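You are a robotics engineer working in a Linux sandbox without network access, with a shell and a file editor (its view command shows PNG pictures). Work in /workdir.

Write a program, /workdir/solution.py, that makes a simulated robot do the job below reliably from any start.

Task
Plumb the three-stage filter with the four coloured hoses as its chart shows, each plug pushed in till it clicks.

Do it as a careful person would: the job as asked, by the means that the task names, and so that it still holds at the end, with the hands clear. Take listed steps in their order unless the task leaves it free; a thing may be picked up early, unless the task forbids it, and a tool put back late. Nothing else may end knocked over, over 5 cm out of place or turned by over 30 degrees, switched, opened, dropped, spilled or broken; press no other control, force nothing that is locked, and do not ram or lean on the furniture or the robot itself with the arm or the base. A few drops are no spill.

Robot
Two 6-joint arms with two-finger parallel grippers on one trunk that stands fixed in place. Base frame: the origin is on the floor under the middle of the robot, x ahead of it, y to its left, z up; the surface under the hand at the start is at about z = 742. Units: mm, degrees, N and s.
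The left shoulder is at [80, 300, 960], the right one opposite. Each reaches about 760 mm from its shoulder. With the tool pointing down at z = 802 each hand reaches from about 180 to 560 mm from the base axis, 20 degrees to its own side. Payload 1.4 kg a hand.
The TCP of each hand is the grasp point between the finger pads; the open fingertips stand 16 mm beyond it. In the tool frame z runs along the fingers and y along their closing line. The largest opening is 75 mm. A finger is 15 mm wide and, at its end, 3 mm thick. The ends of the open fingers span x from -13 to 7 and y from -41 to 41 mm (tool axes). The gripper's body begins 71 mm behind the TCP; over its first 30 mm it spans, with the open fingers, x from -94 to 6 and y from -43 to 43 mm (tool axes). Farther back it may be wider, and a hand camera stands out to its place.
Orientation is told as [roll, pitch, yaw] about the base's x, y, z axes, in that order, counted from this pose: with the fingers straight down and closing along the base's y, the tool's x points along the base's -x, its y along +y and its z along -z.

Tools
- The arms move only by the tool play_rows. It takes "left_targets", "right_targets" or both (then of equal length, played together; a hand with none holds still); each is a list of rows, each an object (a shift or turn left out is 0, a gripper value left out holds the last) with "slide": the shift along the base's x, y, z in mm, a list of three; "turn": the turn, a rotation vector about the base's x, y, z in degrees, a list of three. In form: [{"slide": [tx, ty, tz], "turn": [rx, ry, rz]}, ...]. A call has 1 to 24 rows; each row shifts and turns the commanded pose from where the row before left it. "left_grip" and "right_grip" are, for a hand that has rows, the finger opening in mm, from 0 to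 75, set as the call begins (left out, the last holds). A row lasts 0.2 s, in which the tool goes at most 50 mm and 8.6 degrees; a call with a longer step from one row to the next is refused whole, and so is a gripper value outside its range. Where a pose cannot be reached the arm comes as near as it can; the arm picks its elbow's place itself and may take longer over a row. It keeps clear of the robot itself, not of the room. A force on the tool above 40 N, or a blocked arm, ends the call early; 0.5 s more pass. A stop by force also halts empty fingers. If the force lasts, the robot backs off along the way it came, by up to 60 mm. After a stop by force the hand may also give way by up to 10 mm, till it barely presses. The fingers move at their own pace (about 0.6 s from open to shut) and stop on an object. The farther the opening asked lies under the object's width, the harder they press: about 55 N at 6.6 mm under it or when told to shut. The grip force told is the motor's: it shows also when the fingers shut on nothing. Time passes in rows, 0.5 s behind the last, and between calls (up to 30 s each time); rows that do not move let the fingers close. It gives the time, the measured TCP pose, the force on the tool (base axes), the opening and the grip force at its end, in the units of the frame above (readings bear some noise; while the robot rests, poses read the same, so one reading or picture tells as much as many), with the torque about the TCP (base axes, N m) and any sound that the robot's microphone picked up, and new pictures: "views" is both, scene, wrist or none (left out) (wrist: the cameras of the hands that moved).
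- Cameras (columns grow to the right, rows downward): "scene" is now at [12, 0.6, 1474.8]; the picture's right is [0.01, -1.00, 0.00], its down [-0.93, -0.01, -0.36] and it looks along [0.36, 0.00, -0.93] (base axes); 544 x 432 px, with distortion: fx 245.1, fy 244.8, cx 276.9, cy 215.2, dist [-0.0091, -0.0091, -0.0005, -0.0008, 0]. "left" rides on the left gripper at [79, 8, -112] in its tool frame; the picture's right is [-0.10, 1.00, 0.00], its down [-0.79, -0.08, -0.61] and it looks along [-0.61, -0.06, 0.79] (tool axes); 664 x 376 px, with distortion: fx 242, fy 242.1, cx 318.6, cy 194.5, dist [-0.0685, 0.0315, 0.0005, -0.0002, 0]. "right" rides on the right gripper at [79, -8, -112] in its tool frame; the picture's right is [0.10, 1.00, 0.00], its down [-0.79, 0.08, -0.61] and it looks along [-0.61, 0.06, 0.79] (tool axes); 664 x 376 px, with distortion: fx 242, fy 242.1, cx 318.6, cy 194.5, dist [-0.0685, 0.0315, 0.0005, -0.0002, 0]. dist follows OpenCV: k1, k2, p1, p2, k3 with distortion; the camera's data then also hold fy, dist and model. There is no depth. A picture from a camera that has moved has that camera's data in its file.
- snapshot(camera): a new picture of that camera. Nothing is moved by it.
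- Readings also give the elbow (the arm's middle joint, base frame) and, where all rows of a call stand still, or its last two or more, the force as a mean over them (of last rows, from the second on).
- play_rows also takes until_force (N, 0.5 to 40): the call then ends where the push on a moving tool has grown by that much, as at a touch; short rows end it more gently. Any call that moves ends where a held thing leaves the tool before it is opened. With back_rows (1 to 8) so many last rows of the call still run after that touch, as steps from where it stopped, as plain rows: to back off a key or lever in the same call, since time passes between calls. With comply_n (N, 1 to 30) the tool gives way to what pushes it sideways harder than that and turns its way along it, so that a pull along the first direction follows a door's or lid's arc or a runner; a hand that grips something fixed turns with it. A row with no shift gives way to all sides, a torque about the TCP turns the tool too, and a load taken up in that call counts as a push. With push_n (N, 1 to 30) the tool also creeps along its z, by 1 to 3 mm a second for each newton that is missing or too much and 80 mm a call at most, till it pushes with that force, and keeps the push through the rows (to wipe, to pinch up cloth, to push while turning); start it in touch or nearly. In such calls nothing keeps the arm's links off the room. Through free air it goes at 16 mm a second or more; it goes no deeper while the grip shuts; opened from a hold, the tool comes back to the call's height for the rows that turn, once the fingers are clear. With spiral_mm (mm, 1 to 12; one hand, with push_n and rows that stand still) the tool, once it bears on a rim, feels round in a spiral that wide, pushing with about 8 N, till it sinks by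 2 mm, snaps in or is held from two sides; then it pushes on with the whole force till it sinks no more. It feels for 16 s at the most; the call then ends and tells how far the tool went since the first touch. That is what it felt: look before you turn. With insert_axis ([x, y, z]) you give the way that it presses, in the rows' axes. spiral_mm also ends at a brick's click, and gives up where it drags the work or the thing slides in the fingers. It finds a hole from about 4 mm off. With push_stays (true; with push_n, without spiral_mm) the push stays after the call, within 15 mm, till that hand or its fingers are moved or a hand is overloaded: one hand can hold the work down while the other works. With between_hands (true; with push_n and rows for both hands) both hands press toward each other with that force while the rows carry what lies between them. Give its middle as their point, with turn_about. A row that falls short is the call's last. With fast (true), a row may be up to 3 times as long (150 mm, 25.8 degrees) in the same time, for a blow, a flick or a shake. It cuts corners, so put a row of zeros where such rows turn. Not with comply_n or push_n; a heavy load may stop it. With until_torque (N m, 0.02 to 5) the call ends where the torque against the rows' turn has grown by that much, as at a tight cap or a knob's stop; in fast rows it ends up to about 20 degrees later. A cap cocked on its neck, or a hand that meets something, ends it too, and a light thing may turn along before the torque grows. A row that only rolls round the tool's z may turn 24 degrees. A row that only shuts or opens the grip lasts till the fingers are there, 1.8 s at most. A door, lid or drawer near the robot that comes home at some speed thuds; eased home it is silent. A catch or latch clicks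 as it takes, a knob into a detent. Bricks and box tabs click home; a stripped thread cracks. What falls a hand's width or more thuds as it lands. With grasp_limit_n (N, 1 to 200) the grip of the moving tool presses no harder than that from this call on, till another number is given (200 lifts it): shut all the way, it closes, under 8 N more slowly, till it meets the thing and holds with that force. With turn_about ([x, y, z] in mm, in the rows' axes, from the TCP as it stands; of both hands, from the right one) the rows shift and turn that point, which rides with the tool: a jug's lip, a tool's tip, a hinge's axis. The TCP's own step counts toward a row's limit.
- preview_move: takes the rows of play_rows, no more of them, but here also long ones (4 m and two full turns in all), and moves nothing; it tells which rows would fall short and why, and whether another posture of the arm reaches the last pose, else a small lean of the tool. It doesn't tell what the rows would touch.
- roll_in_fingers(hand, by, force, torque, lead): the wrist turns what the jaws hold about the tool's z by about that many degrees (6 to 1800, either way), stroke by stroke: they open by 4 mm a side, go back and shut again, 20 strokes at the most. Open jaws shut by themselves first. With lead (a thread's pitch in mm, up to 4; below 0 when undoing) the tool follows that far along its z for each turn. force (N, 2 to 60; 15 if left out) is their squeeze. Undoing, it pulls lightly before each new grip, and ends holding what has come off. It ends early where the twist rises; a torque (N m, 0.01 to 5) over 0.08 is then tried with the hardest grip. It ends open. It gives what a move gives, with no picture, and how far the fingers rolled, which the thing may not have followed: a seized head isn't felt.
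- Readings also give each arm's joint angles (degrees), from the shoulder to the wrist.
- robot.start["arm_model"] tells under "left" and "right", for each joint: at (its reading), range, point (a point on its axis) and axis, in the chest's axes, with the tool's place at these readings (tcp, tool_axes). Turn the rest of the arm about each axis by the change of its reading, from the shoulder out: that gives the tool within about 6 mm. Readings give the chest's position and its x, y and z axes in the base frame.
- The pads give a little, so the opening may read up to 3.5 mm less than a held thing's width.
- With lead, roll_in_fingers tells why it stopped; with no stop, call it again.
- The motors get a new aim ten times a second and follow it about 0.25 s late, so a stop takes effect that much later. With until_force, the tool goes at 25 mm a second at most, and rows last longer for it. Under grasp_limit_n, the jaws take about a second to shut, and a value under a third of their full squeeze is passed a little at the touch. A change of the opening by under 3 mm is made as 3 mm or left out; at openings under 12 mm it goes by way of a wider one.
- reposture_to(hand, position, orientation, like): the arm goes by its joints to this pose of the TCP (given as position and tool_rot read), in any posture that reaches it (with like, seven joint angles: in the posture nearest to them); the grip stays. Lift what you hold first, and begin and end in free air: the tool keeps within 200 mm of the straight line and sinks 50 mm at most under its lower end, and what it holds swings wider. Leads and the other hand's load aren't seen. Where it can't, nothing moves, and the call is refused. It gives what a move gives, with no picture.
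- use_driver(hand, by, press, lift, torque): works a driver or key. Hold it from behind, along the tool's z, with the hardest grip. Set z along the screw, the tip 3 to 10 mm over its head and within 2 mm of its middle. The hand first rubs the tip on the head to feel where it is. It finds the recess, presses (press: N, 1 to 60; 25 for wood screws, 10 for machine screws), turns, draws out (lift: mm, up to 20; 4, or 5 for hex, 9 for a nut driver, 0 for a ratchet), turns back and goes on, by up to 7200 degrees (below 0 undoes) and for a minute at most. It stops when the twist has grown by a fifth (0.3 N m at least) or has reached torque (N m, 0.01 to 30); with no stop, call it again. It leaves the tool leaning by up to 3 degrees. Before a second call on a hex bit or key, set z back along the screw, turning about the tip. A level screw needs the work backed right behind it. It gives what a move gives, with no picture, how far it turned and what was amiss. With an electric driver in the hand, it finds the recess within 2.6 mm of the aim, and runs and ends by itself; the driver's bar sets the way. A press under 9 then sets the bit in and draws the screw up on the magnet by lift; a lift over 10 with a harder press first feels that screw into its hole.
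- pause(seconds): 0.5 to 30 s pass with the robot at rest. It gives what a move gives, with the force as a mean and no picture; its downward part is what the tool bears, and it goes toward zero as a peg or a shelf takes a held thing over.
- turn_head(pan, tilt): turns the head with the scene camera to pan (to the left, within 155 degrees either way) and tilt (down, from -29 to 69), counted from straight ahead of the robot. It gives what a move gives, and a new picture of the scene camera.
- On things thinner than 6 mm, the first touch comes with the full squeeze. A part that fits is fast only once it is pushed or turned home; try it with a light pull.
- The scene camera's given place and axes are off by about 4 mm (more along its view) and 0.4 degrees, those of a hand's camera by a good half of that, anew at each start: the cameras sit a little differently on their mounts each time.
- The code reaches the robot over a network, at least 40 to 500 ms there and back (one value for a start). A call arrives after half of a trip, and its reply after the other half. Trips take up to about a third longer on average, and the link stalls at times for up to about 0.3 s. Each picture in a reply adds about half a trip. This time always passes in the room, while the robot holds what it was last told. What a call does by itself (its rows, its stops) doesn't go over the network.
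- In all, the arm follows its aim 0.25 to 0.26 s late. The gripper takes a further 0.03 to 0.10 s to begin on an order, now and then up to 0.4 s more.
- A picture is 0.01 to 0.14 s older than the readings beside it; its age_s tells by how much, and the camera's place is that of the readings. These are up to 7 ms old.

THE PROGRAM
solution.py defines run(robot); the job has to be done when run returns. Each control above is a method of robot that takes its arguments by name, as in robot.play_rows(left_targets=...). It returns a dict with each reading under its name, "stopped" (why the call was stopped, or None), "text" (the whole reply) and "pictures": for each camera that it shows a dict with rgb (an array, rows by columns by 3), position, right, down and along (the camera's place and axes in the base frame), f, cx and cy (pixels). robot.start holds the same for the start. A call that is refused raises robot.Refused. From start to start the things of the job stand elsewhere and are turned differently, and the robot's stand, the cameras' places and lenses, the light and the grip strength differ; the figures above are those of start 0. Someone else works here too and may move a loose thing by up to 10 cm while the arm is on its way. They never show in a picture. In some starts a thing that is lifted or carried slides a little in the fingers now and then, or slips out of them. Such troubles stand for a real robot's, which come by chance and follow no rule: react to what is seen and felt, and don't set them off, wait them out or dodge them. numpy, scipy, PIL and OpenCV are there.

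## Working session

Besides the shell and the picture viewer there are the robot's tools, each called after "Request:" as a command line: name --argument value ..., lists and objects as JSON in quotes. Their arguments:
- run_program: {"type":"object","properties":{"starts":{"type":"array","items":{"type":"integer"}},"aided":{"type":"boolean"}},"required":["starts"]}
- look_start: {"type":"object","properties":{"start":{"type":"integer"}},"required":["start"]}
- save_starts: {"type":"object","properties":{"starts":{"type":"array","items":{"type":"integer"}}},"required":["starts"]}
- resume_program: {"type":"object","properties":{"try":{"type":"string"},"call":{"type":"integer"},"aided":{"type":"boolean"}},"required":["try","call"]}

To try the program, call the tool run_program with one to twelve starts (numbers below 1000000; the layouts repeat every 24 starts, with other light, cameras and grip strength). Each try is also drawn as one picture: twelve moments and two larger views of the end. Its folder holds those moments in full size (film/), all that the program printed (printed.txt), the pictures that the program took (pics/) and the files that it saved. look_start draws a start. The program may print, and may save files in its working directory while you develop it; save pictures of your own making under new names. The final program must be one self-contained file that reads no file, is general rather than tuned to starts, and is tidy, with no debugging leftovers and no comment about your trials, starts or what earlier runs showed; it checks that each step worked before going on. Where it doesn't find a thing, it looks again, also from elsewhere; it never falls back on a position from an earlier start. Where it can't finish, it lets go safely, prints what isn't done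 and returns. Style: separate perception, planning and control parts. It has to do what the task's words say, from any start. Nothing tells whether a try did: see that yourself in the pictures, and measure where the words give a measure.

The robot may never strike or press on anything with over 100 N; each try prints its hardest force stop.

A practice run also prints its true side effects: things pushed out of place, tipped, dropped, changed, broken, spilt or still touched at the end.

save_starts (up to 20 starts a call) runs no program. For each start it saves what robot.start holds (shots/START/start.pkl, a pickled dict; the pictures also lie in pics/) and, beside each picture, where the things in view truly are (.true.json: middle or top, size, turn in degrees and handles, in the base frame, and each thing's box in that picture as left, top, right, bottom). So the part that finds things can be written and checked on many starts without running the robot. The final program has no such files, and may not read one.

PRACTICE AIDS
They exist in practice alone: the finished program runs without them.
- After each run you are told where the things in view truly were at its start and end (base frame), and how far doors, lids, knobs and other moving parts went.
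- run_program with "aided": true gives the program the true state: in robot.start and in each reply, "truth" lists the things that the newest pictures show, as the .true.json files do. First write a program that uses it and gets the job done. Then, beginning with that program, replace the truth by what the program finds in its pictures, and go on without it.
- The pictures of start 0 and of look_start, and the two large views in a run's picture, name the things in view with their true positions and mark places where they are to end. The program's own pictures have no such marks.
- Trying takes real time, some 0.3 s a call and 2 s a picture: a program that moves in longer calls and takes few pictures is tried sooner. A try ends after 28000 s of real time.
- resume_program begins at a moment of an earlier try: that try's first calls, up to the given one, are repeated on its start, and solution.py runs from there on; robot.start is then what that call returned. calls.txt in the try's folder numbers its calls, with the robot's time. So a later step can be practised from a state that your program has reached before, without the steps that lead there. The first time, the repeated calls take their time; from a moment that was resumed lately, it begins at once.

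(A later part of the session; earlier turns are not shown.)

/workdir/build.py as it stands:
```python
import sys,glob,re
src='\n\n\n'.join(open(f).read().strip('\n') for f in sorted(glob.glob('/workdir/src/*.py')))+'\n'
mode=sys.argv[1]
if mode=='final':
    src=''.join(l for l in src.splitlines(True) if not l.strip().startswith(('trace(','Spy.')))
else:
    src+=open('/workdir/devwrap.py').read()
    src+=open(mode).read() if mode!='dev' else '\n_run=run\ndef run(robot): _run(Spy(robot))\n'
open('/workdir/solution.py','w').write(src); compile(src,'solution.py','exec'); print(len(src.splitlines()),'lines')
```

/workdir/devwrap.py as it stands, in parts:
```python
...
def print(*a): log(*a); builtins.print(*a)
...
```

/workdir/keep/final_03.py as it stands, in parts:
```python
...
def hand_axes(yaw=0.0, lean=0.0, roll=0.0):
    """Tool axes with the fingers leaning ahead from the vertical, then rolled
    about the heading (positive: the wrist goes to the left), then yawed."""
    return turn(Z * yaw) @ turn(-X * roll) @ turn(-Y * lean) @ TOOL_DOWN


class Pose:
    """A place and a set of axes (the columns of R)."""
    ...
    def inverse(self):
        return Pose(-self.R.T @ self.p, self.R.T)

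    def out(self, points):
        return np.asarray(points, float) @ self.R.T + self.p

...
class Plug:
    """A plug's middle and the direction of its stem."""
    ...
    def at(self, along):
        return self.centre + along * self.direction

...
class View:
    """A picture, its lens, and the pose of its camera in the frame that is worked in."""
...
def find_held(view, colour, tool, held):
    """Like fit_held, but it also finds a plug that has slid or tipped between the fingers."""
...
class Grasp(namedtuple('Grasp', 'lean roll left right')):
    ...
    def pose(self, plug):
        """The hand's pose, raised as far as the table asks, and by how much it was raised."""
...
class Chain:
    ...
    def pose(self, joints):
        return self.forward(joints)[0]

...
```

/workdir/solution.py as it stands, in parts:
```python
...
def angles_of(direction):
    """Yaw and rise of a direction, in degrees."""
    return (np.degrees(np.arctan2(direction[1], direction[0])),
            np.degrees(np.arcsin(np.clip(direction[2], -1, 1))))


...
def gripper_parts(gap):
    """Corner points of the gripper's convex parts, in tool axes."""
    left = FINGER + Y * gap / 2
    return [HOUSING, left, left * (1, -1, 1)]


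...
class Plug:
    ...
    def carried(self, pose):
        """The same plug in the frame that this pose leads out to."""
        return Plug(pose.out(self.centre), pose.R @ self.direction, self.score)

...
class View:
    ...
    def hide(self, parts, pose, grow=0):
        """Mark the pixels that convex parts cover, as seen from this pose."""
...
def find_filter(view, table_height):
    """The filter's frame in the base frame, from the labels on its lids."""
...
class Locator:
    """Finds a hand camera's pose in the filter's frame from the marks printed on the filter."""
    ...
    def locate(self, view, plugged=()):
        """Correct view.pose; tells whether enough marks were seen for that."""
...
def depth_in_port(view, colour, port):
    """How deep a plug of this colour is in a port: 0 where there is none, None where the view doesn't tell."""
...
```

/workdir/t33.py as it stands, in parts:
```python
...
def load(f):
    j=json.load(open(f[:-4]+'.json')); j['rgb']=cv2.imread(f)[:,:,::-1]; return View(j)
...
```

```bash
cd /workdir && sed -n 1556,1876p solution.py
```

```text
class Job:
    def __init__(self, robot):
        self.robot = robot
        self.plugged = {}               # port: whether its plug has clicked
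        locator = Locator()
        self.hands = {side: Hand(robot, side, locator, self.plugged) for side in SIDES}
        self.frame = self.chart = None
        self.colour = None              # of the hose that is being worked on
        self.parking = []
        self.tried, self.setbacks, self.pressed = Counter(), Counter(), Counter()
        self.unhookings, self.tidied = 0, set()
        self.random = np.random.default_rng(0)

    def overviews(self):
        """Pictures from the head with the arms out of the way: first as it stands, then turned."""
        for hand in self.hands.values():
            hand.rest()
        yield View(self.robot.snapshot(camera='scene')['pictures']['scene'])
        for pan, tilt in HEAD_TURNS:
            yield View(self.robot.turn_head(pan=pan, tilt=tilt)['pictures']['scene'])

    def study(self):
        """Find the filter, read its chart and see where a hose can be laid aside."""
        for hand in self.hands.values():
            hand.arm.frame = Pose((0, 0, TABLE_HEIGHT + PORT_HEIGHT), np.eye(3))
        for view in self.overviews():
            self.frame = self.frame or find_filter(view, TABLE_HEIGHT)
            self.chart = self.chart or read_chart(view)
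            if self.frame and self.chart:
                view.pose = self.frame.inverse() @ view.pose
                clear = min((1, -1), key=lambda sign: clutter(view, sign * FAR_PARKING))
                self.parking = [clear * FAR_PARKING, -clear * NEAR_PARKING]
                for hand in self.hands.values():
                    hand.arm.frame = self.frame
                return True
        return False

    def take(self, side):
        """This hand, with the other one out of its way."""
        if not all(hand.rest() for other, hand in self.hands.items() if other != side):
            raise Setback('the other hand is in the way')
        return self.hands[side]

    def working_side(self, y):
        return 'left' if y + self.frame.p[1] > 0 else 'right'

    def places_of(self, colours):
        """Where (x, y) the loose plugs of these colours lie, and where their hoses' bends."""
        places, bends = {}, {}
        for view in self.overviews():
            view.pose = self.frame.inverse() @ view.pose
            for colour in colours:
                found = plug_places(view, colour)
                if found:
                    places[colour] = np.mean(found, axis=0)
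                    bends[colour] = bend_place(view, colour, places[colour])
            if len(places) == len(colours):
                break
        for colour, y in itertools.product(colours, (200, 0, -200)):
            if colour not in places:
                _, plugs = self.take(self.working_side(y)).survey(colour, (-120, y), 1)
                if plugs:
                    places[colour], bends[colour] = plugs[0].centre[:2], plugs[0].at(-150)[:2]
        if len(places) < len(colours):
            raise Setback('a hose is not to be seen')
        return places, bends

    def crossings_of(self, places):
        """Where the loose hoses lie across each other, as seen from close by at two places."""
        if len(places) < 2:
            return []
        ys = sorted(place[1] for place in places.values())
        close = [y for pair in zip(ys, ys[1:]) if pair[1] - pair[0] < 280 for y in pair]
        if not close:
            return []
        middle = (close[0] + close[-1]) / 2
        hand = self.take(self.working_side(middle))
        found = []
        for y in (middle + 85 * hand.sign, middle - 85 * hand.sign):
            found += find_crossings(hand.look_down(y), list(places))
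        return found

    def hoses_in_air(self, colour, plug):
        """Points along the hoses that hang from the filter; this plug is the loose end of its hose."""
        lines = [np.zeros((0, 3))]
        for other, ports in self.chart.items():
            ends = [plug_in_port(port) for port in ports if port in self.plugged]
            if ends and other == colour:
                ends.append(plug)
            if len(ends) == 2:
                lines.append(hose_line(*ends))
        return np.vstack(lines)

    def choose_grasp(self, first, colour, view, plugs, goals, least_lean):
        """The best hand, plug and grasp with which the plug can then be taken to the goals."""
        options = []
        for plug in plugs:
            room = room_beside(view, plug, HOSE_COLOURS)
            for cost, grasp in grasps_for(plug, room, self.hoses_in_air(colour, plug)):
                cost += self.random.random() * min(self.setbacks[colour], 4)
                if grasp.lean >= least_lean:
                    options += [(cost + 1.5 * (side != first), side, plug, grasp) for side in SIDES]
        for cost, side, plug, grasp in sorted(options, key=lambda option: option[0]):
            pose, _ = grasp.pose(plug)
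            held = plug.carried(pose.inverse())
            poses = [pose, pose.moved(Z * (OVER_LOOPS - pose.p[2]))] + [hand_for(held, goal) for goal in goals]
            if all(map(self.hands[side].arm.reaches, poses)):
                return side, plug, grasp
        return None

    def fetch(self, side, colour, view, plugs, goals, least_lean=0):
        """Pick one of these plugs up. Gives the hand and the plug, or None where no grasp will do."""
        choice = self.choose_grasp(side, colour, view, plugs, goals, least_lean)
        if choice is None:
            return None
        chosen, plug, grasp = choice
        hand = self.take(chosen)
        if chosen != side:
            hand.survey(colour, plug.centre, 1)
        hand.pick(colour, plug, grasp, view)
        return hand, plug

    def survey(self, side, colour, place, count):
        view, plugs = self.take(side).survey(colour, place, count)
        if not plugs:
            raise Setback(f'no {colour} plug is seen')
        return view, leftmost_first(plugs)

    def unhook(self, crossings, places):
        """Of two hooked hoses, one is on top at the crossing next to the plugs. Its plug is lifted
        over the other hose's leg, after which that other hose lies wholly on top."""
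        self.unhookings += 1
        middle = (places[crossings[0].upper] + places[crossings[0].lower]) / 2
        upper, lower, place = min(crossings, key=lambda crossing: np.linalg.norm(crossing.place[:2] - middle))
        pivot = np.mean([crossing.place for crossing in crossings if crossing.upper == lower], axis=0)
        side = self.working_side(middle[1])
        _, others = self.survey(side, lower, places[lower], 2)
        view, plugs = self.survey(side, upper, places[upper], 2)
        if len(plugs) < 2 or len(others) < 2:
            raise Setback('not all plugs of the hooked hoses are seen')
        plug = min(plugs, key=lambda p: np.linalg.norm(p.at(-np.linalg.norm(place - p.centre)) - place))
        way = unhooking_way(plug, pivot, others)
        fetched = self.fetch(side, upper, view, [plug], way + [Plug(way[-1].centre - 33 * Z, way[-1].direction)])
        if fetched is None:
            raise Setback(f'the hooked {upper} hose lies where it cannot be grasped')
        hand, _ = fetched
        hand.bring(*way[:-1], pace=CAREFUL / 2)
        hand.lower(way[-1])

    def shift(self, side, colour, view, plugs, spot):
        """Lay a hose down at a spot, its plugs toward the filter."""
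        fetched = self.fetch(side, colour, view, plugs, [pointing_in(CARRY_X, spot, CARRY_Z)])
        if fetched is None:
            raise Setback(f'the {colour} hose lies where it cannot be grasped')
        hand, plug = fetched
        y = spot + (0 if len(plugs) == 1 else 38 if plug is plugs[0] else -38)
        hand.carry(y, CARRY_Z)
        hand.set_down(y)

    def begin_hose(self, step, place):
        """Shift a hose, or put its first plug in so that the second trails on the free side.
        A hose that lies badly for that is first laid down anew."""
        colour, side, spot, free = step
        view, plugs = self.survey(side, colour, place, 2)
        if spot is not None:
            return self.shift(side, colour, view, plugs, spot)
        port = min(self.chart[colour], key=lambda p: free * PORT_Y[p])
        over = PORT_Y[port] + 30 * free
        goals = [pointing_in(CARRY_X, over, CARRY_Z), plug_in_port(port)]
        fetched = None
        if len(plugs) == 2 or colour in self.tidied:
            least_lean = 0 if colour in self.tidied else LEAST_LEAN
            fetched = self.fetch(side, colour, view, [plugs[-1 if free > 0 else 0]], goals, least_lean)
        if fetched is None:
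            self.tidied.add(colour)
            return self.shift(side, colour, view, plugs, float(place[1]))
        self.tidied.discard(colour)
        hand, _ = fetched
        hand.carry(over, CARRY_Z)
        hand.bring(pointing_in(CARRY_X, over, 8))
        self.plugged[port] = hand.insert(port)

    def ports_of(self, colour):
        """Of a hose that is half plumbed: the empty port, the filled one, and the side where its loose end lies."""
        empty, filled = sorted(self.chart[colour], key=lambda port: port in self.plugged)
        return empty, filled, np.sign(PORT_Y[empty] - PORT_Y[filled])

    def finish_hose(self, colour):
        """Put in the second plug of a hose."""
        port, first, free = self.ports_of(colour)
        place = (-110, PORT_Y[first] + 100 * free)
        if self.setbacks[colour]:
            place = self.places_of([colour])[0][colour]
        side = next((side for side, hand in self.hands.items() if not hand.resting), self.working_side(place[1]))
        view, plugs = self.survey(side, colour, place, 1)
        fetched = self.fetch(side, colour, view, plugs, [plug_in_port(port)])
        if fetched is None:
            raise Setback(f'the second {colour} plug lies where it cannot be grasped')
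        hand, _ = fetched
        hand.carry(PORT_Y[port] + 15 * free, 8)
        self.plugged[port] = hand.insert(port)

    def undo_hose(self, colour):
        """Take the first plug out again and lay the hose down, to begin it afresh."""
        _, port, _ = self.ports_of(colour)
        self.setbacks[colour] = 0
        hand = self.take(self.working_side(PORT_Y[port]))
        hand.pull_out(colour, port)
        del self.plugged[port]
        hand.bring(pointing_in(CARRY_X, PORT_Y[port], 8))
        hand.set_down(PORT_Y[port])

    def press_again(self, port):
        self.pressed[port] += 1
        self.plugged[port] = self.take(self.working_side(PORT_Y[port])).press_home(port)
        if not self.plugged[port]:
            self.inspect([port])

    def inspect(self, ports):
        """Measure how deep a plug sits in each of these ports, and set right what is noted of them."""
        depths = {port: [] for port in ports}
        middle = float(np.mean([PORT_Y[port] for port in ports]))
        for y in (middle,) if len(ports) <= 2 else (105, -105):
            hand = self.take(self.working_side(y))
            hand.go_to_look(-70, y, 0, 25, OVER_LOOPS + 15)
            view = hand.look()
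            for port in ports:
                depth = depth_in_port(view, self.colour_of(port), port) if abs(PORT_Y[port] - y) < 200 else None
                depths[port] += [] if depth is None else [depth]
        for port, seen in depths.items():
            if not seen:
                continue
            if max(seen) == 0:
                self.plugged.pop(port, None)
            elif max(seen) < (NEARLY_HOME if self.plugged.get(port) else HOME):
                self.plugged[port] = False
            else:
                self.plugged[port] = self.plugged.get(port, False) or self.pressed[port] > 0

    def colour_of(self, port):
        return next(colour for colour, ports in self.chart.items() if port in ports)

    def filled(self, colour):
        return sum(port in self.plugged for port in self.chart[colour])

    def unclicked(self):
        return [port for port, clicked in self.plugged.items() if not clicked and self.pressed[port] < MOST_PRESSES]

    def next_step(self):
        """Do the next thing that the job needs. Tells whether there was any."""
        unclicked = self.unclicked()
        begun = [colour for colour in self.chart if self.filled(colour) == 1]
        loose = [colour for colour in self.chart if self.filled(colour) == 0]
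        self.colour = None
        if unclicked:
            self.colour = self.colour_of(unclicked[0])
            self.press_again(unclicked[0])
        elif begun:
            self.colour = begun[0]
            (self.finish_hose if self.setbacks[self.colour] < MOST_SETBACKS else self.undo_hose)(self.colour)
        elif loose:
            places, bends = self.places_of(loose)
            crossings = self.crossings_of(places)
            if hook_among(crossings) and self.unhookings < MOST_UNHOOKINGS:
                self.unhook(hook_among(crossings), places)
            else:
                lies = {colour: Lie(places[colour][1], bends[colour][1]) for colour in loose}
                covers = [crossing[:2] for crossing in crossings]
                step = plan_steps(self.chart, lies, covers, self.frame.p[1], self.parking, self.tried)[0]
                self.colour = step.colour
                self.tried[step] += 1
                self.begin_hose(step, places[step.colour])
        else:
            self.inspect(range(len(PORT_Y)))
            return len(self.plugged) < len(PORT_Y) or bool(self.unclicked())
        return True

    def recover(self):
        """Empty the hands after a setback, and see how the hose that was worked on now stands."""
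        colour = self.colour
        place = trailing_plug(*self.ports_of(colour)[1:]) if colour and self.filled(colour) == 1 else None
        for hand in self.hands.values():
            hand.recover(place)
        if colour:
            self.inspect(self.chart[colour])

    def work(self):
        upset = False
        for _ in range(MOST_STEPS):
            try:
                if upset:
                    upset = False
                    self.recover()
                if not self.next_step():
                    break
                self.setbacks[self.colour] = 0
            except Setback as setback:
                print(f'Trying again: {setback}.')
                self.setbacks[self.colour] += 1
                upset = True
        for hand in self.hands.values():
            hand.recover()
            hand.rest()

    def report(self):
        for colour, ports in self.chart.items():
            for port in ports:
                if not self.plugged.get(port):
                    state = 'has not clicked' if port in self.plugged else 'is not in'
                    print(f'Not done: the {colour} plug for port {port + 1} from the left {state}.')


def run(robot):
    job = Job(robot)
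    if not job.study():
        print('Not done: the filter or its chart was not found.')
        return
    job.work()
    job.report()
```

```bash
cd /workdir && cat > t46.py <<'E'
import sys,json,cv2,numpy as np,importlib.util
spec=importlib.util.spec_from_file_location('S','/workdir/keep/final_03.py'); S=importlib.util.module_from_spec(spec); spec.loader.exec_module(S)
d='runs/031_start4822/pics'
def pic(n,side='left'):
    j=json.load(open(f'{d}/{n:03d}_{side}.json')); j['rgb']=cv2.imread(f'{d}/{n:03d}_{side}.png')[:,:,::-1]; return j
cam=S.Pose((79,8,-112),S.Rotation.from_matrix(np.array([[-0.10,1,0],[-0.79,-0.08,-0.61],[-0.61,-0.06,0.79]]).T).as_matrix())
R=S.hand_axes(0,35); dirn=R.T@S.X
held=S.Plug(S.PINCH-S.GRASP_AT*dirn,dirn)
for n in (299,301,303,307,309,312,319,322,327,329,333):
    v=S.View(pic(n)); tool=v.pose@cam.inverse()
    held=S.find_held(v,'yellow',tool,held)
    lean=np.degrees(np.arctan2(held.direction[2],-held.direction[0]))
    print(n,'held lean %.0f score %.2f'%(lean,held.score),'grasp point',held.at(S.GRASP_AT).round(1),'tool z',tool.R[:,2].round(2),'tool lean %.0f'%np.degrees(np.arcsin(tool.R[0,2])),'tcp',tool.p.round(1),'tip',tool.out(held.at(S.TIP)).round(1))
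E
python t46.py; cat devwrap.py | head -80; cat sumr.sh
```

```text
299 held lean 39 score 0.81 grasp point [0.1 0.9 9.2] tool z [ 0.68  0.   -0.73] tool lean 43 tcp [399.3  80.7 903.6] tip [439.9  81.4 899.5]
301 held lean 39 score 0.86 grasp point [0.1 0.8 9. ] tool z [ 0.68 -0.01 -0.73] tool lean 43 tcp [419.3  82.5 902.1] tip [459.8  83.2 897.4]
303 held lean 39 score 0.81 grasp point [0.1 0.8 9.1] tool z [ 0.67 -0.   -0.75] tool lean 42 tcp [425.9  84.  901.3] tip [466.4  84.5 896.1]
307 held lean 39 score 0.84 grasp point [0.2 0.8 9.2] tool z [ 0.69  0.   -0.73] tool lean 43 tcp [421.6  85.4 893.5] tip [462.2  86.5 889.6]
309 held lean 39 score 0.81 grasp point [0.2 0.8 9.2] tool z [ 0.67 -0.   -0.74] tool lean 42 tcp [419.6  83.2 892. ] tip [460.1  84.  886.8]
312 held lean 41 score 0.74 grasp point [-0.6  1.  10. ] tool z [ 0.67  0.01 -0.74] tool lean 42 tcp [434.8  86.7 895.1] tip [476.5  87.9 889.1]
319 held lean 46 score 0.78 grasp point [ 1.   0.9 11.7] tool z [ 0.72 -0.01 -0.7 ] tool lean 46 tcp [428.   83.5 898.9] tip [470.3  83.6 890. ]
322 held lean 65 score 0.73 grasp point [ 2.5  0.4 11.7] tool z [ 0.8   0.01 -0.6 ] tool lean 53 tcp [425.4  82.7 898.9] tip [467.   83.8 882.8]
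327 held lean 70 score 0.59 grasp point [ 0.8  0.2 11.1] tool z [ 0.71  0.01 -0.71] tool lean 45 tcp [425.4  80.5 900.7] tip [464.   81.2 877.6]
329 held lean 68 score 0.74 grasp point [4.2 0.6 4.9] tool z [ 0.69  0.01 -0.72] tool lean 44 tcp [428.6  82.5 901.9] tip [460.4  83.3 881.2]
333 held lean 65 score 0.73 grasp point [ 3.   0.7 12. ] tool z [ 0.8   0.01 -0.6 ] tool lean 53 tcp [424.4  82.8 900.5] tip [465.9  83.9 883.9]

import builtins
LOG=open('log.txt','w')
def log(*a): builtins.print(*a,file=LOG,flush=True)
def print(*a): log(*a); builtins.print(*a)
np.set_printoptions(precision=1, suppress=True, linewidth=200)
def ps(p): return '%s yaw %.1f rise %.1f sc %.2f'%(np.round(p.centre,1),*angles_of(p.direction),p.score)
def trace(*a): log('   ',*[ps(x) if isinstance(x,Plug) else round(float(x),2) if isinstance(x,(float,np.floating)) else x for x in a])
class Spy:
    colour=None
    def __init__(s,robot): s.robot=robot; s.start=robot.start; s.Refused=robot.Refused; s.n=0; s.last=None
    def __getattr__(s,name):
        def call(**k):
            r=getattr(s.robot,name)(**k); s.n+=1; s.last=r
            side='left' if 'left_targets' in k or k.get('camera')=='left' else 'right'
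            if name=='play_rows':
                g=lambda n:r[side+'_'+n]
                log(s.n,r['t'],side[0],len(k[side+'_targets']),g('position'),g('tool_rot'),'F',g('force'),'gap',g('finger_gap'),g('finger_force'),r['stopped'] or '',r.get('heard') or '', ' '.join('SHORT '+l[:150] for l in r['text'].split('\n') if 'short' in l))
            else:
                log(s.n,r.get('t'),name,k.get('camera',''),[(t['centre'],t['yaw'],t['tilt']) for t in r.get('truth',[]) if t['name']==f'{Spy.colour} hose plug'] or '',r.get('heard') or '')
            return r
        return call
def resumed(robot,s):
    import pickle
    st=pickle.load(open(f'/workdir/shots/{s}/start.pkl','rb')); now=robot.start
    robot=Spy(robot); robot.start=st
    A={s:Arm(robot,s) for s in('left','right')}
    U=find_filter(View(st['pictures']['scene']),742)
    for a in A.values(): a.frame=U; a.note(now)
    return robot,A
#!/bin/bash
for d in "$@"; do echo "== $d"; grep -nE "INSERTED|PRESSED|Trying|press |grasp |stopped|depths|Not done|Error|thud|short" $d/log.txt | sed -E 's/Grasp\(lean=//; s/roll=|left=|right=//g; s/ +/ /g' | cut -c1-170; done
```

```bash
cd /workdir && cat >> t46.py <<'E'
print('--- in the filter frame')
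U=S.find_filter(S.View(pic(4,'scene')),742); print('filter',U.p.round(1))
L=S.Locator(); held=S.Plug(S.PINCH-S.GRASP_AT*dirn,dirn); corr=S.Pose(np.zeros(3),np.eye(3))
plugged={p:True for p in (3,4,5,6,7)}
for n in (299,301,303,307,309,312,319,322,327,329,333):
    p=pic(n); raw=U.inverse()@S.View(p).pose
    v=S.View(p,corr@raw); v.hide(S.gripper_parts(15),cam,1)
    ok=L.locate(v,plugged)
    if ok: corr=v.pose@raw.inverse()
    tool=v.pose@cam.inverse()
    held=S.find_held(v,'yellow',tool,held)
    lean=np.degrees(np.arctan2(held.direction[2],-held.direction[0]))
    w=held.carried(tool)
    print(n,ok,'held lean %.0f sc %.2f'%(lean,held.score),'tool lean %.0f'%np.degrees(np.arcsin(tool.R[0,2])),'tcp',(tool.p-(0,83,0)).round(1),'tip-mouth',(w.at(S.TIP)-(0,83,0)).round(1),'yaw,rise',np.round(S.angles_of(w.direction)), 'depth_in_port',S.depth_in_port(v,'yellow',2))
E
python t46.py | sed -n '/---/,$p'; sed -n 404,546p solution.py
```

```text
--- in the filter frame
filter [474.2   8.  869.5]
299 True held lean 39 sc 0.81 tool lean 39 tcp [-67.4  -3.2  19. ] tip-mouth [-27.2  -2.5  11.9] yaw,rise [-0.  0.] depth_in_port None
301 True held lean 39 sc 0.86 tool lean 38 tcp [-47.6  -1.7  17.7] tip-mouth [-7.5 -1.  10. ] yaw,rise [-0. -1.] depth_in_port None
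303 True held lean 39 sc 0.81 tool lean 37 tcp [-42.7  -1.9  17. ] tip-mouth [-2.8 -1.6  8.6] yaw,rise [-1. -2.] depth_in_port None
307 True held lean 39 sc 0.81 tool lean 39 tcp [-45.1   1.2   9.2] tip-mouth [-4.9  2.2  2.3] yaw,rise [0. 1.] depth_in_port 5.3889385774661385
309 True held lean 39 sc 0.81 tool lean 38 tcp [-47.1  -1.    7.7] tip-mouth [-7.2 -0.1 -0.4] yaw,rise [ 0. -1.] depth_in_port -4.664140279861112
312 True held lean 41 sc 0.71 tool lean 38 tcp [-34.6  -0.5   9.6] tip-mouth [6.5 0.3 0.2] yaw,rise [-0. -3.] depth_in_port 11.461118749734942
319 True held lean 46 sc 0.78 tool lean 42 tcp [-36.    0.1  13.3] tip-mouth [5.5 0.  1.5] yaw,rise [-1. -4.] depth_in_port 15.09012160282596
322 True held lean 41 sc 0.59 tool lean 49 tcp [-37.7   0.3  13.4] tip-mouth [-1.5  2.2 11.1] yaw,rise [1. 8.] depth_in_port None
327 True held lean 31 sc 0.60 tool lean 41 tcp [-37.1   0.3  14.8] tip-mouth [-0.2  2.9 13.5] yaw,rise [ 2. 11.] depth_in_port 15.536080824919095
329 True held lean 28 sc 0.64 tool lean 39 tcp [-36.9   0.6  15.2] tip-mouth [ 0.3  2.7 13.8] yaw,rise [ 1. 11.] depth_in_port 15.671437010587013
333 True held lean 39 sc 0.60 tool lean 49 tcp [-39.    0.6  14.8] tip-mouth [-2.5  2.9 13. ] yaw,rise [ 2. 10.] depth_in_port None
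class Locator:
    """Finds a hand camera's pose in the filter's frame from the marks printed on the filter."""

    PAD = 80

    def __init__(self):
        self.marks = filter_marks()

    def stamp(self, view, mark, pose):
        """How a mark looks from this pose: its picture, the pixels that count and its corner."""
        to_camera = unit_vector(pose.p - mark.centre)
        if -to_camera[0] < 0.3 or pose.into(mark.centre)[2] < 50:
            return None
        if not view.inside(view.project(mark.centre, pose), 3):
            return None
        points, ink = mark.points, mark.ink
        if mark.on_canister:
            outward = (points - (CANISTER_X, mark.centre[1], 0))[:, :2] @ to_camera[:2] / CANISTER_R
            points, ink = points[outward > 0.3], ink[outward > 0.3]
        if len(points) < 100:
            return None
        pixels = view.project(points, pose)
        corner = np.floor(pixels.min(axis=0)).astype(int)
        columns, rows = np.floor(pixels.max(axis=0)).astype(int) - corner + 2
        if min(rows, columns) < 8 or max(rows, columns) > 2 * self.PAD:
            return None
        whole, part = np.divmod(pixels - corner, 1)
        total, weight = np.zeros((2, rows * columns))
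        for dx, dy in ((0, 0), (0, 1), (1, 0), (1, 1)):
            share = np.abs(1 - dx - part[:, 0]) * np.abs(1 - dy - part[:, 1])
            index = ((whole[:, 1] + dy) * columns + whole[:, 0] + dx).astype(int)
            total += np.bincount(index, share * ink, rows * columns)
            weight += np.bincount(index, share, rows * columns)
        picture = (total / np.maximum(weight, 1e-6)).reshape(rows, columns).astype(np.float32)
        counts = (weight > 0.6 * np.median(weight[weight > 0])).reshape(rows, columns)
        return cv2.GaussianBlur(picture, (0, 0), 0.6), counts, corner

    def matches(self, view, grey, blocked, pose, reach, plugged):
        """(mark, pixel, score) for the best places of each mark within reach of where it should be."""
        found = []
        wide = reach > 12
        for mark in self.marks:
            if mark.name in plugged or (wide and not mark.coarse):
                continue
            stamp = self.stamp(view, mark, pose)
            if stamp is None:
                continue
            picture, counts, corner = stamp
            rows, columns = picture.shape
            left, top = corner + 2 * self.PAD
            if not wide:
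                free = counts & ~blocked[top:top + rows, left:left + columns]
                if free.sum() < 0.55 * counts.sum():
                    continue
                counts = free
            window = grey[max(top - reach, 0):top + rows + reach, max(left - reach, 0):left + columns + reach]
            if window.shape != (rows + 2 * reach, columns + 2 * reach):
                continue
            scores = cv2.matchTemplate(window, picture, cv2.TM_CCOEFF_NORMED, mask=counts.astype(np.float32))
            scores = np.nan_to_num(scores, posinf=0, neginf=0)
            peaks = (scores >= cv2.dilate(scores, np.ones((5, 5), np.uint8))) & (scores > 0.55) & (scores < 1.001)
            peaks[[0, -1], :] = peaks[:, [0, -1]] = False
            centre = view.project(mark.centre, pose)
            for row, column in sorted(np.argwhere(peaks), key=lambda k: -scores[tuple(k)])[:4 if wide else 1]:
                pixel = centre + summit(scores, row, column) - reach
                if not blocked[int(pixel[1]) + 2 * self.PAD, int(pixel[0]) + 2 * self.PAD]:
                    found.append((mark, pixel, float(scores[row, column])))
        return found

    @staticmethod
    def solve(view, found, start, prior, slack):
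        """The pose that puts the marks on their pixels, and how far off each then is."""
        points = np.array([m.centre for m, _, _ in found])
        pixels = np.array([p for _, p, _ in found])
        weights = np.array([s for _, _, s in found])[:, None] ** 2

        def misfit(v):
            pose = start.moved(v[:3], v[3:])
            off = (view.project(points, pose) - pixels) * weights
            off /= np.sqrt(np.sqrt(1 + (off ** 2).sum(axis=1, keepdims=True) / slack ** 2))
            return np.r_[off.ravel() / (0.5 * slack), (pose.p - prior.p) / 12, turn_between(prior.R, pose.R) / 3.5]

        v = least_squares(misfit, np.zeros(6), method='lm', max_nfev=150).x
        pose = start.moved(v[:3], v[3:])
        return pose, np.linalg.norm(view.project(points, pose) - pixels, axis=1)

    def agreeing(self, view, found, prior):
        """Sets of matches that one turn of the camera explains, the best first."""
        expected = view.project(np.array([m.centre for m, _, _ in found]), prior)
        seen = view.rays(np.array([p for _, p, _ in found]))
        sets = []
        for k, (mark, _, _) in enumerate(found):
            swing = np.degrees(np.cross(seen[k], unit_vector(mark.centre - prior.p)))
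            pose = prior.moved(rotvec=swing)
            placed = view.project(np.array([m.centre for m, _, _ in found]), pose)
            best = {}
            for other, place, there in zip(found, placed, expected):
                off = np.linalg.norm(other[1] - place) / (4 + 0.13 * np.linalg.norm(there - expected[k]))
                worth = (other[2] - 0.45) * (1 - 0.5 * off)
                if off < 1 and worth > best.get(other[0].name, (0,))[0]:
                    best[other[0].name] = (worth, other)
            sets.append((sum(w for w, _ in best.values()), pose, [f for _, f in best.values()]))
        return sorted(sets, key=lambda s: -s[0])

    def settle(self, view, grey, blocked, pose, prior, plugged):
        """Refine a nearly right pose; gives it with the matches that it explains."""
        good = []
        for reach, slack in ((7, 1.5), (3, 0.6)):
            found = self.matches(view, grey, blocked, pose, reach, plugged)
            if len(found) < 3:
                return pose, []
            pose, off = self.solve(view, found, pose, prior, slack)
            good = [f for f, d in zip(found, off) if d < 1.3]
        return pose, good

    def locate(self, view, plugged=()):
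        """Correct view.pose; tells whether enough marks were seen for that."""
        prior, pad = view.pose, 2 * self.PAD
        grey = view.rgb.min(axis=2).astype(np.float32)
        grey = np.pad(cv2.GaussianBlur(grey, (0, 0), 0.5), pad, mode='edge')
        blocked = np.pad(view.hidden, pad, constant_values=True)
        worth = lambda good: sum(s - 0.45 for _, _, s in good)
        pose, good = self.settle(view, grey, blocked, prior, prior, plugged)
        if worth(good) < 2.2:
            found = self.matches(view, grey, blocked, prior, 48, plugged)
            tried = []
            for _, start, chosen in self.agreeing(view, found, prior) if found else ():
                if len(chosen) < 2 or len(tried) == 3 or worth(good) >= 2.2:
                    break
                if any(np.linalg.norm(turn_between(start.R, t.R)) < 1.5 for t in tried):
                    continue
                tried.append(start)
                other = self.settle(view, grey, blocked, self.solve(view, chosen, start, prior, 3)[0], prior, plugged)
                if worth(other[1]) > worth(good):
                    pose, good = other
        if len(good) < 4 or worth(good) < 1.1:
            return False
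        view.pose, view.located = pose, True
        return True


# ---------------------------------------------------------------- perception: plugs
```

```bash
cd /workdir && ls src && grep -n "trace(" src/*.py | cut -c1-200; diff -r src keep/src_08 && echo same; grep -n "def see_held" -A 18 src/*.py
```

```text
00_head.py
10_geometry.py
20_model.py
30_view.py
35_scene.py
40_locate.py
50_plugs.py
52_hoses.py
55_plan.py
60_arm.py
70_hand.py
80_job.py
src/55_plan.py:59:            trace('plan', cost, [tuple(s) for s in steps])
src/70_hand.py:33:        trace('look', view.located, len(Spy.marks), self.arm.shift, self.arm.twist)
src/70_hand.py:71:            trace('survey', *[p.carried(self.arm.frame) for p in plugs])
src/70_hand.py:87:        trace('hover', *[p.carried(self.arm.frame) for p in found])
src/70_hand.py:94:            trace('both', both.carried(self.arm.frame))
src/70_hand.py:113:            trace('off', arm.pose.p - pose.p, raised)
src/70_hand.py:119:        trace('down', arm.pose.p - pose.p, short)
src/70_hand.py:148:        trace('held', self.held.at(TIP), self.held.direction * 100, aside, self.held.carried(self.arm.frame @ self.arm.pose), 'tip', self.tip())
src/70_hand.py:203:        trace('touch', tip, slide)
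src/70_hand.py:248:                trace('press', force, push.advance, self.arm.heard)
src/80_job.py:44:                trace('study', self.frame.p, self.chart, self.parking)
src/80_job.py:76:        trace('places', {c: np.round([*p, *bends[c]]).tolist() for c, p in places.items()})
src/80_job.py:92:        trace('crossings', [(c.upper, c.lower, np.round(c.place[:2]).tolist()) for c in found])
src/80_job.py:111:            trace('room', room)
src/80_job.py:121:                trace('grasp', cost, side, plug, grasp)
src/80_job.py:158:        trace('unhook', upper, pivot, *way)
src/80_job.py:198:        trace('INSERTED', port, self.plugged[port])
src/80_job.py:219:        trace('INSERTED', port, self.plugged[port])
src/80_job.py:234:        trace('PRESSED', port, self.plugged[port])
src/80_job.py:249:        trace('depths', {port: np.round(d, 1).tolist() for port, d in depths.items()})
same
src/70_hand.py:138:    def see_held(self):
src/70_hand.py-139-        """Renew how the plug sits in the fingers; gives the place of its tip."""
src/70_hand.py-140-        self.check_hold()
src/70_hand.py-141-        view = self.look()
src/70_hand.py-142-        held = find_held(view, self.colour, self.arm.pose, self.held)
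src/70_hand.py-143-        if held.score < 0.35:
src/70_hand.py-144-            raise Setback('the plug is not seen in the fingers')
src/70_hand.py-145-        aside = float(np.clip(held.at(GRASP_AT)[1], -3, 3))
src/70_hand.py-146-        self.arm.centre_camera(aside)
src/70_hand.py-147-        self.held = Plug(held.centre - aside * Y, held.direction, held.score)
src/70_hand.py-148-        trace('held', self.held.at(TIP), self.held.direction * 100, aside, self.held.carried(self.arm.frame @ self.arm.pose), 'tip', self.tip())
src/70_hand.py-149-        return self.tip()
src/70_hand.py-150-
src/70_hand.py-151-    def tip(self):
src/70_hand.py-152-        return self.arm.pose.out(self.held.at(TIP))
src/70_hand.py-153-
src/70_hand.py-154-    def bring(self, *places, pace=CAREFUL):
src/70_hand.py-155-        """Take the held plug by way of these places."""
src/70_hand.py-156-        self.go(*[hand_for(self.held, place) for place in places], pace=pace)
```

```bash
cd /workdir && python build.py dev
```

```text
1933 lines
```

Request:
run_program --starts '[4822]'

```text
start 4822: the program ran to its end; ended at 756 s after 457 calls; force stops 4, the hardest at 40 N; side effects: none; picture: runs/032_start4822/film.png
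truly, at the start (base frame, mm): red hose middle [268.0, -78.0, 746.0]; red hose plug middle [355.0, -26.0, 749.0], turned 104.0 degrees; red hose plug middle [369.0, -84.0, 749.0], turned 104.0 degrees; yellow hose middle [285.0, 135.0, 746.0]; yellow hose plug middle [356.0, 207.0, 749.0], turned 118.0 degrees; yellow hose plug middle [384.0, 154.0, 749.0], turned 118.0 degrees; green hose middle [325.0, -179.0, 746.0]; green hose plug middle [418.0, -138.0, 749.0], turned 96.0 degrees; green hose plug middle [424.0, -198.0, 749.0], turned 96.0 degrees; blue hose middle [307.0, 41.0, 746.0]; blue hose plug middle [397.0, 87.0, 749.0], turned 100.0 degrees; blue hose plug middle [407.0, 28.0, 749.0], turned 100.0 degrees; scaled disc middle [365.0, -375.0, 750.0], turned -90.0 degrees; knurled nut middle [425.0, -505.0, 890.0], turned -90.0 degrees; spray guard middle [425.0, -505.0, 872.0], turned -90.0 degrees; black disc middle [425.0, -505.0, 868.0], turned -90.0 degrees
truly, at the end (base frame, mm): red hose middle [370.0, 168.0, 860.0]; red hose plug middle [466.0, 200.0, 870.0], turned 90.0 degrees; red hose plug middle [466.0, 137.0, 869.0], turned 90.0 degrees; yellow hose middle [371.0, 62.0, 858.0]; yellow hose plug middle [466.0, 93.0, 869.0], turned 90.0 degrees; yellow hose plug middle [466.0, 32.0, 869.0], turned 90.0 degrees; green hose middle [370.0, -43.0, 859.0]; green hose plug middle [466.0, -12.0, 870.0], turned 90.0 degrees; green hose plug middle [466.0, -73.0, 870.0], turned 90.0 degrees; blue hose middle [370.0, -148.0, 859.0]; blue hose plug middle [466.0, -117.0, 869.0], turned 90.0 degrees; blue hose plug middle [466.0, -180.0, 870.0], turned 91.0 degrees; knurled nut middle [425.0, -505.0, 890.0], turned -90.0 degrees; spray guard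 middle [425.0, -505.0, 872.0], turned -90.0 degrees; black disc middle [425.0, -505.0, 868.0], turned -90.0 degrees; scrap tray middle [335.0, -650.0, 756.0], turned -90.0 degrees
```

```bash
cd /workdir && cp keep/final_03.py solution.py && md5sum solution.py && cat runs/032_start4822/printed.txt && grep -nE "INSERTED|PRESSED|Trying|press |grasp |force|blocked|depths|Not done|thud" runs/032_start4822/log.txt | cut -c1-220
```

```text
5dc7be658d0c45a2a6b18ff337a2f6a7  solution.py
19:    grasp 0.0 left [-106.2  -93.7 -119.1] yaw 13.8 rise 0.5 sc 1.08 Grasp(lean=35, roll=0, left=19.0, right=19.0)
66:    grasp 0.0 right [ -57.6 -148.4 -119.2] yaw 7.5 rise 1.1 sc 1.10 Grasp(lean=35, roll=0, left=19.0, right=19.0)
105:    grasp 0.0 right [ -79.1   76.8 -118.3] yaw 10.7 rise 2.4 sc 1.10 Grasp(lean=35, roll=0, left=19.0, right=19.0)
159:    press 17 11.91 
161:    press 22 12.46 
162:94 152.7 r 20 [446.9, -117.5, 880.6] [1.5, -29.8, 1.6] F [-0.9, 0.3, -3.9] gap 14.3 54.1 stopped in row 9 (right hand): the arm was blocked; the commanded pose is now the measured one  
163:    press 26 12.94 
164:95 155.1 r 22 [452.0, -117.4, 879.8] [1.5, -30.6, 1.4] F [-0.2, 0.5, -3.4] gap 14.9 53.7 stopped in row 9 (right hand): the arm was blocked; the commanded pose is now the measured one snap 
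165:    press 28.5 17.77 snap
169:    INSERTED 6 True
175:    grasp 1.0 right [ -74.2 -237.  -115.6] yaw -45.3 rise -23.7 sc 1.10 Grasp(lean=28, roll=-10, left=19.0, right=16.0)
226:    press 17 16.26 
228:    press 22 16.47 
229:130 206.2 r 20 [447.6, -180.9, 881.0] [1.6, -26.1, 2.7] F [-0.9, 0.7, -2.7] gap 14.6 54.0 stopped in row 8 (right hand): the arm was blocked; the commanded pose is now the measured one snap 
230:    press 26 17.83 snap
234:    INSERTED 7 True
250:    grasp 2.53 right [-105.3  -88.9 -119.2] yaw -11.3 rise 1.3 sc 1.10 Grasp(lean=35, roll=10, left=16.0, right=19.0)
294:    press 17 14.34 
296:    press 22 14.94 
298:    press 26 18.89 snap
302:    INSERTED 5 True
308:    grasp 1.41 right [ -84.3   32.9 -114.8] yaw 46.3 rise -28.2 sc 1.07 Grasp(lean=35, roll=10, left=16.0, right=19.0)
361:    press 17 17.28 
363:    press 22 21.21 snap
367:    INSERTED 4 True
382:    grasp 0.0 left [ -91.1  144.7 -118.7] yaw 28.6 rise 1.2 sc 1.10 Grasp(lean=35, roll=0, left=19.0, right=19.0)
438:    press 17 17.42 
440:    press 22 17.69 
442:    press 26 22.04 snap
446:    INSERTED 3 True
452:    grasp 4.14 left [ -69.7  131.9 -115.3] yaw 40.8 rise -23.9 sc 1.10 Grasp(lean=42, roll=20, left=13.0, right=19.0)
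506:284 444.6 l 10 [428.3, 82.6, 895.8] [-1.0, -52.3, 1.0] F [-1.5, 2.7, -1.8] gap 14.6 53.9 stopped in row 5 (left hand): the force on the tool passed its limit at 40 N (the readings are from after the stop); the comman
512:288 452.4 l 9 [422.8, 83.8, 896.5] [-1.5, -63.6, 2.3] F [0.6, 2.4, -1.5] gap 14.3 54.5 stopped in row 5 (left hand): the force on the tool passed its limit at 40 N (the readings are from after the stop); the commande
552:315 504.2 l 10 [428.6, 82.5, 897.1] [-1.9, -49.3, 1.5] F [-0.5, 2.4, -1.5] gap 14.3 53.8 stopped in row 6 (left hand): the force on the tool passed its limit at 40 N (the readings are from after the stop); the comman
559:320 514.0 l 9 [425.3, 82.5, 898.0] [-0.3, -54.8, 1.1] F [0.3, 1.3, -1.0] gap 14.6 54.0 stopped in row 5 (left hand): the force on the tool passed its limit at 40 N (the readings are from after the stop); the commande
639:    press 17 16.87 
641:    press 22 21.27 snap
645:    INSERTED 2 True
655:    grasp 0.0 left [ -98.8  325.5 -119.6] yaw 3.9 rise -2.6 sc 1.06 Grasp(lean=35, roll=0, left=19.0, right=19.0)
708:    press 17 16.95 
710:    press 22 16.92 
712:    press 26 20.27 snap
716:    INSERTED 1 True
722:    grasp 0.57 left [ -80.4  242.1 -115.5] yaw 46.7 rise -25.4 sc 1.10 Grasp(lean=35, roll=10, left=16.0, right=19.0)
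775:    press 17 14.88 
777:    press 22 15.12 
778:448 739.3 l 20 [441.3, 196.9, 890.5] [2.5, -36.6, -2.6] F [0.4, -0.3, -4.0] gap 14.3 53.8 stopped in row 9 (left hand): the arm was blocked; the commanded pose is now the measured one snap 
779:    press 26 16.57 snap
783:    INSERTED 0 True
791:    depths {0: [13.6], 1: [13.1], 2: [12.9, 13.2], 3: [13.1, 13.7], 4: [13.8, 14.0], 5: [13.9, 13.9], 6: [13.3], 7: [13.8]}
```

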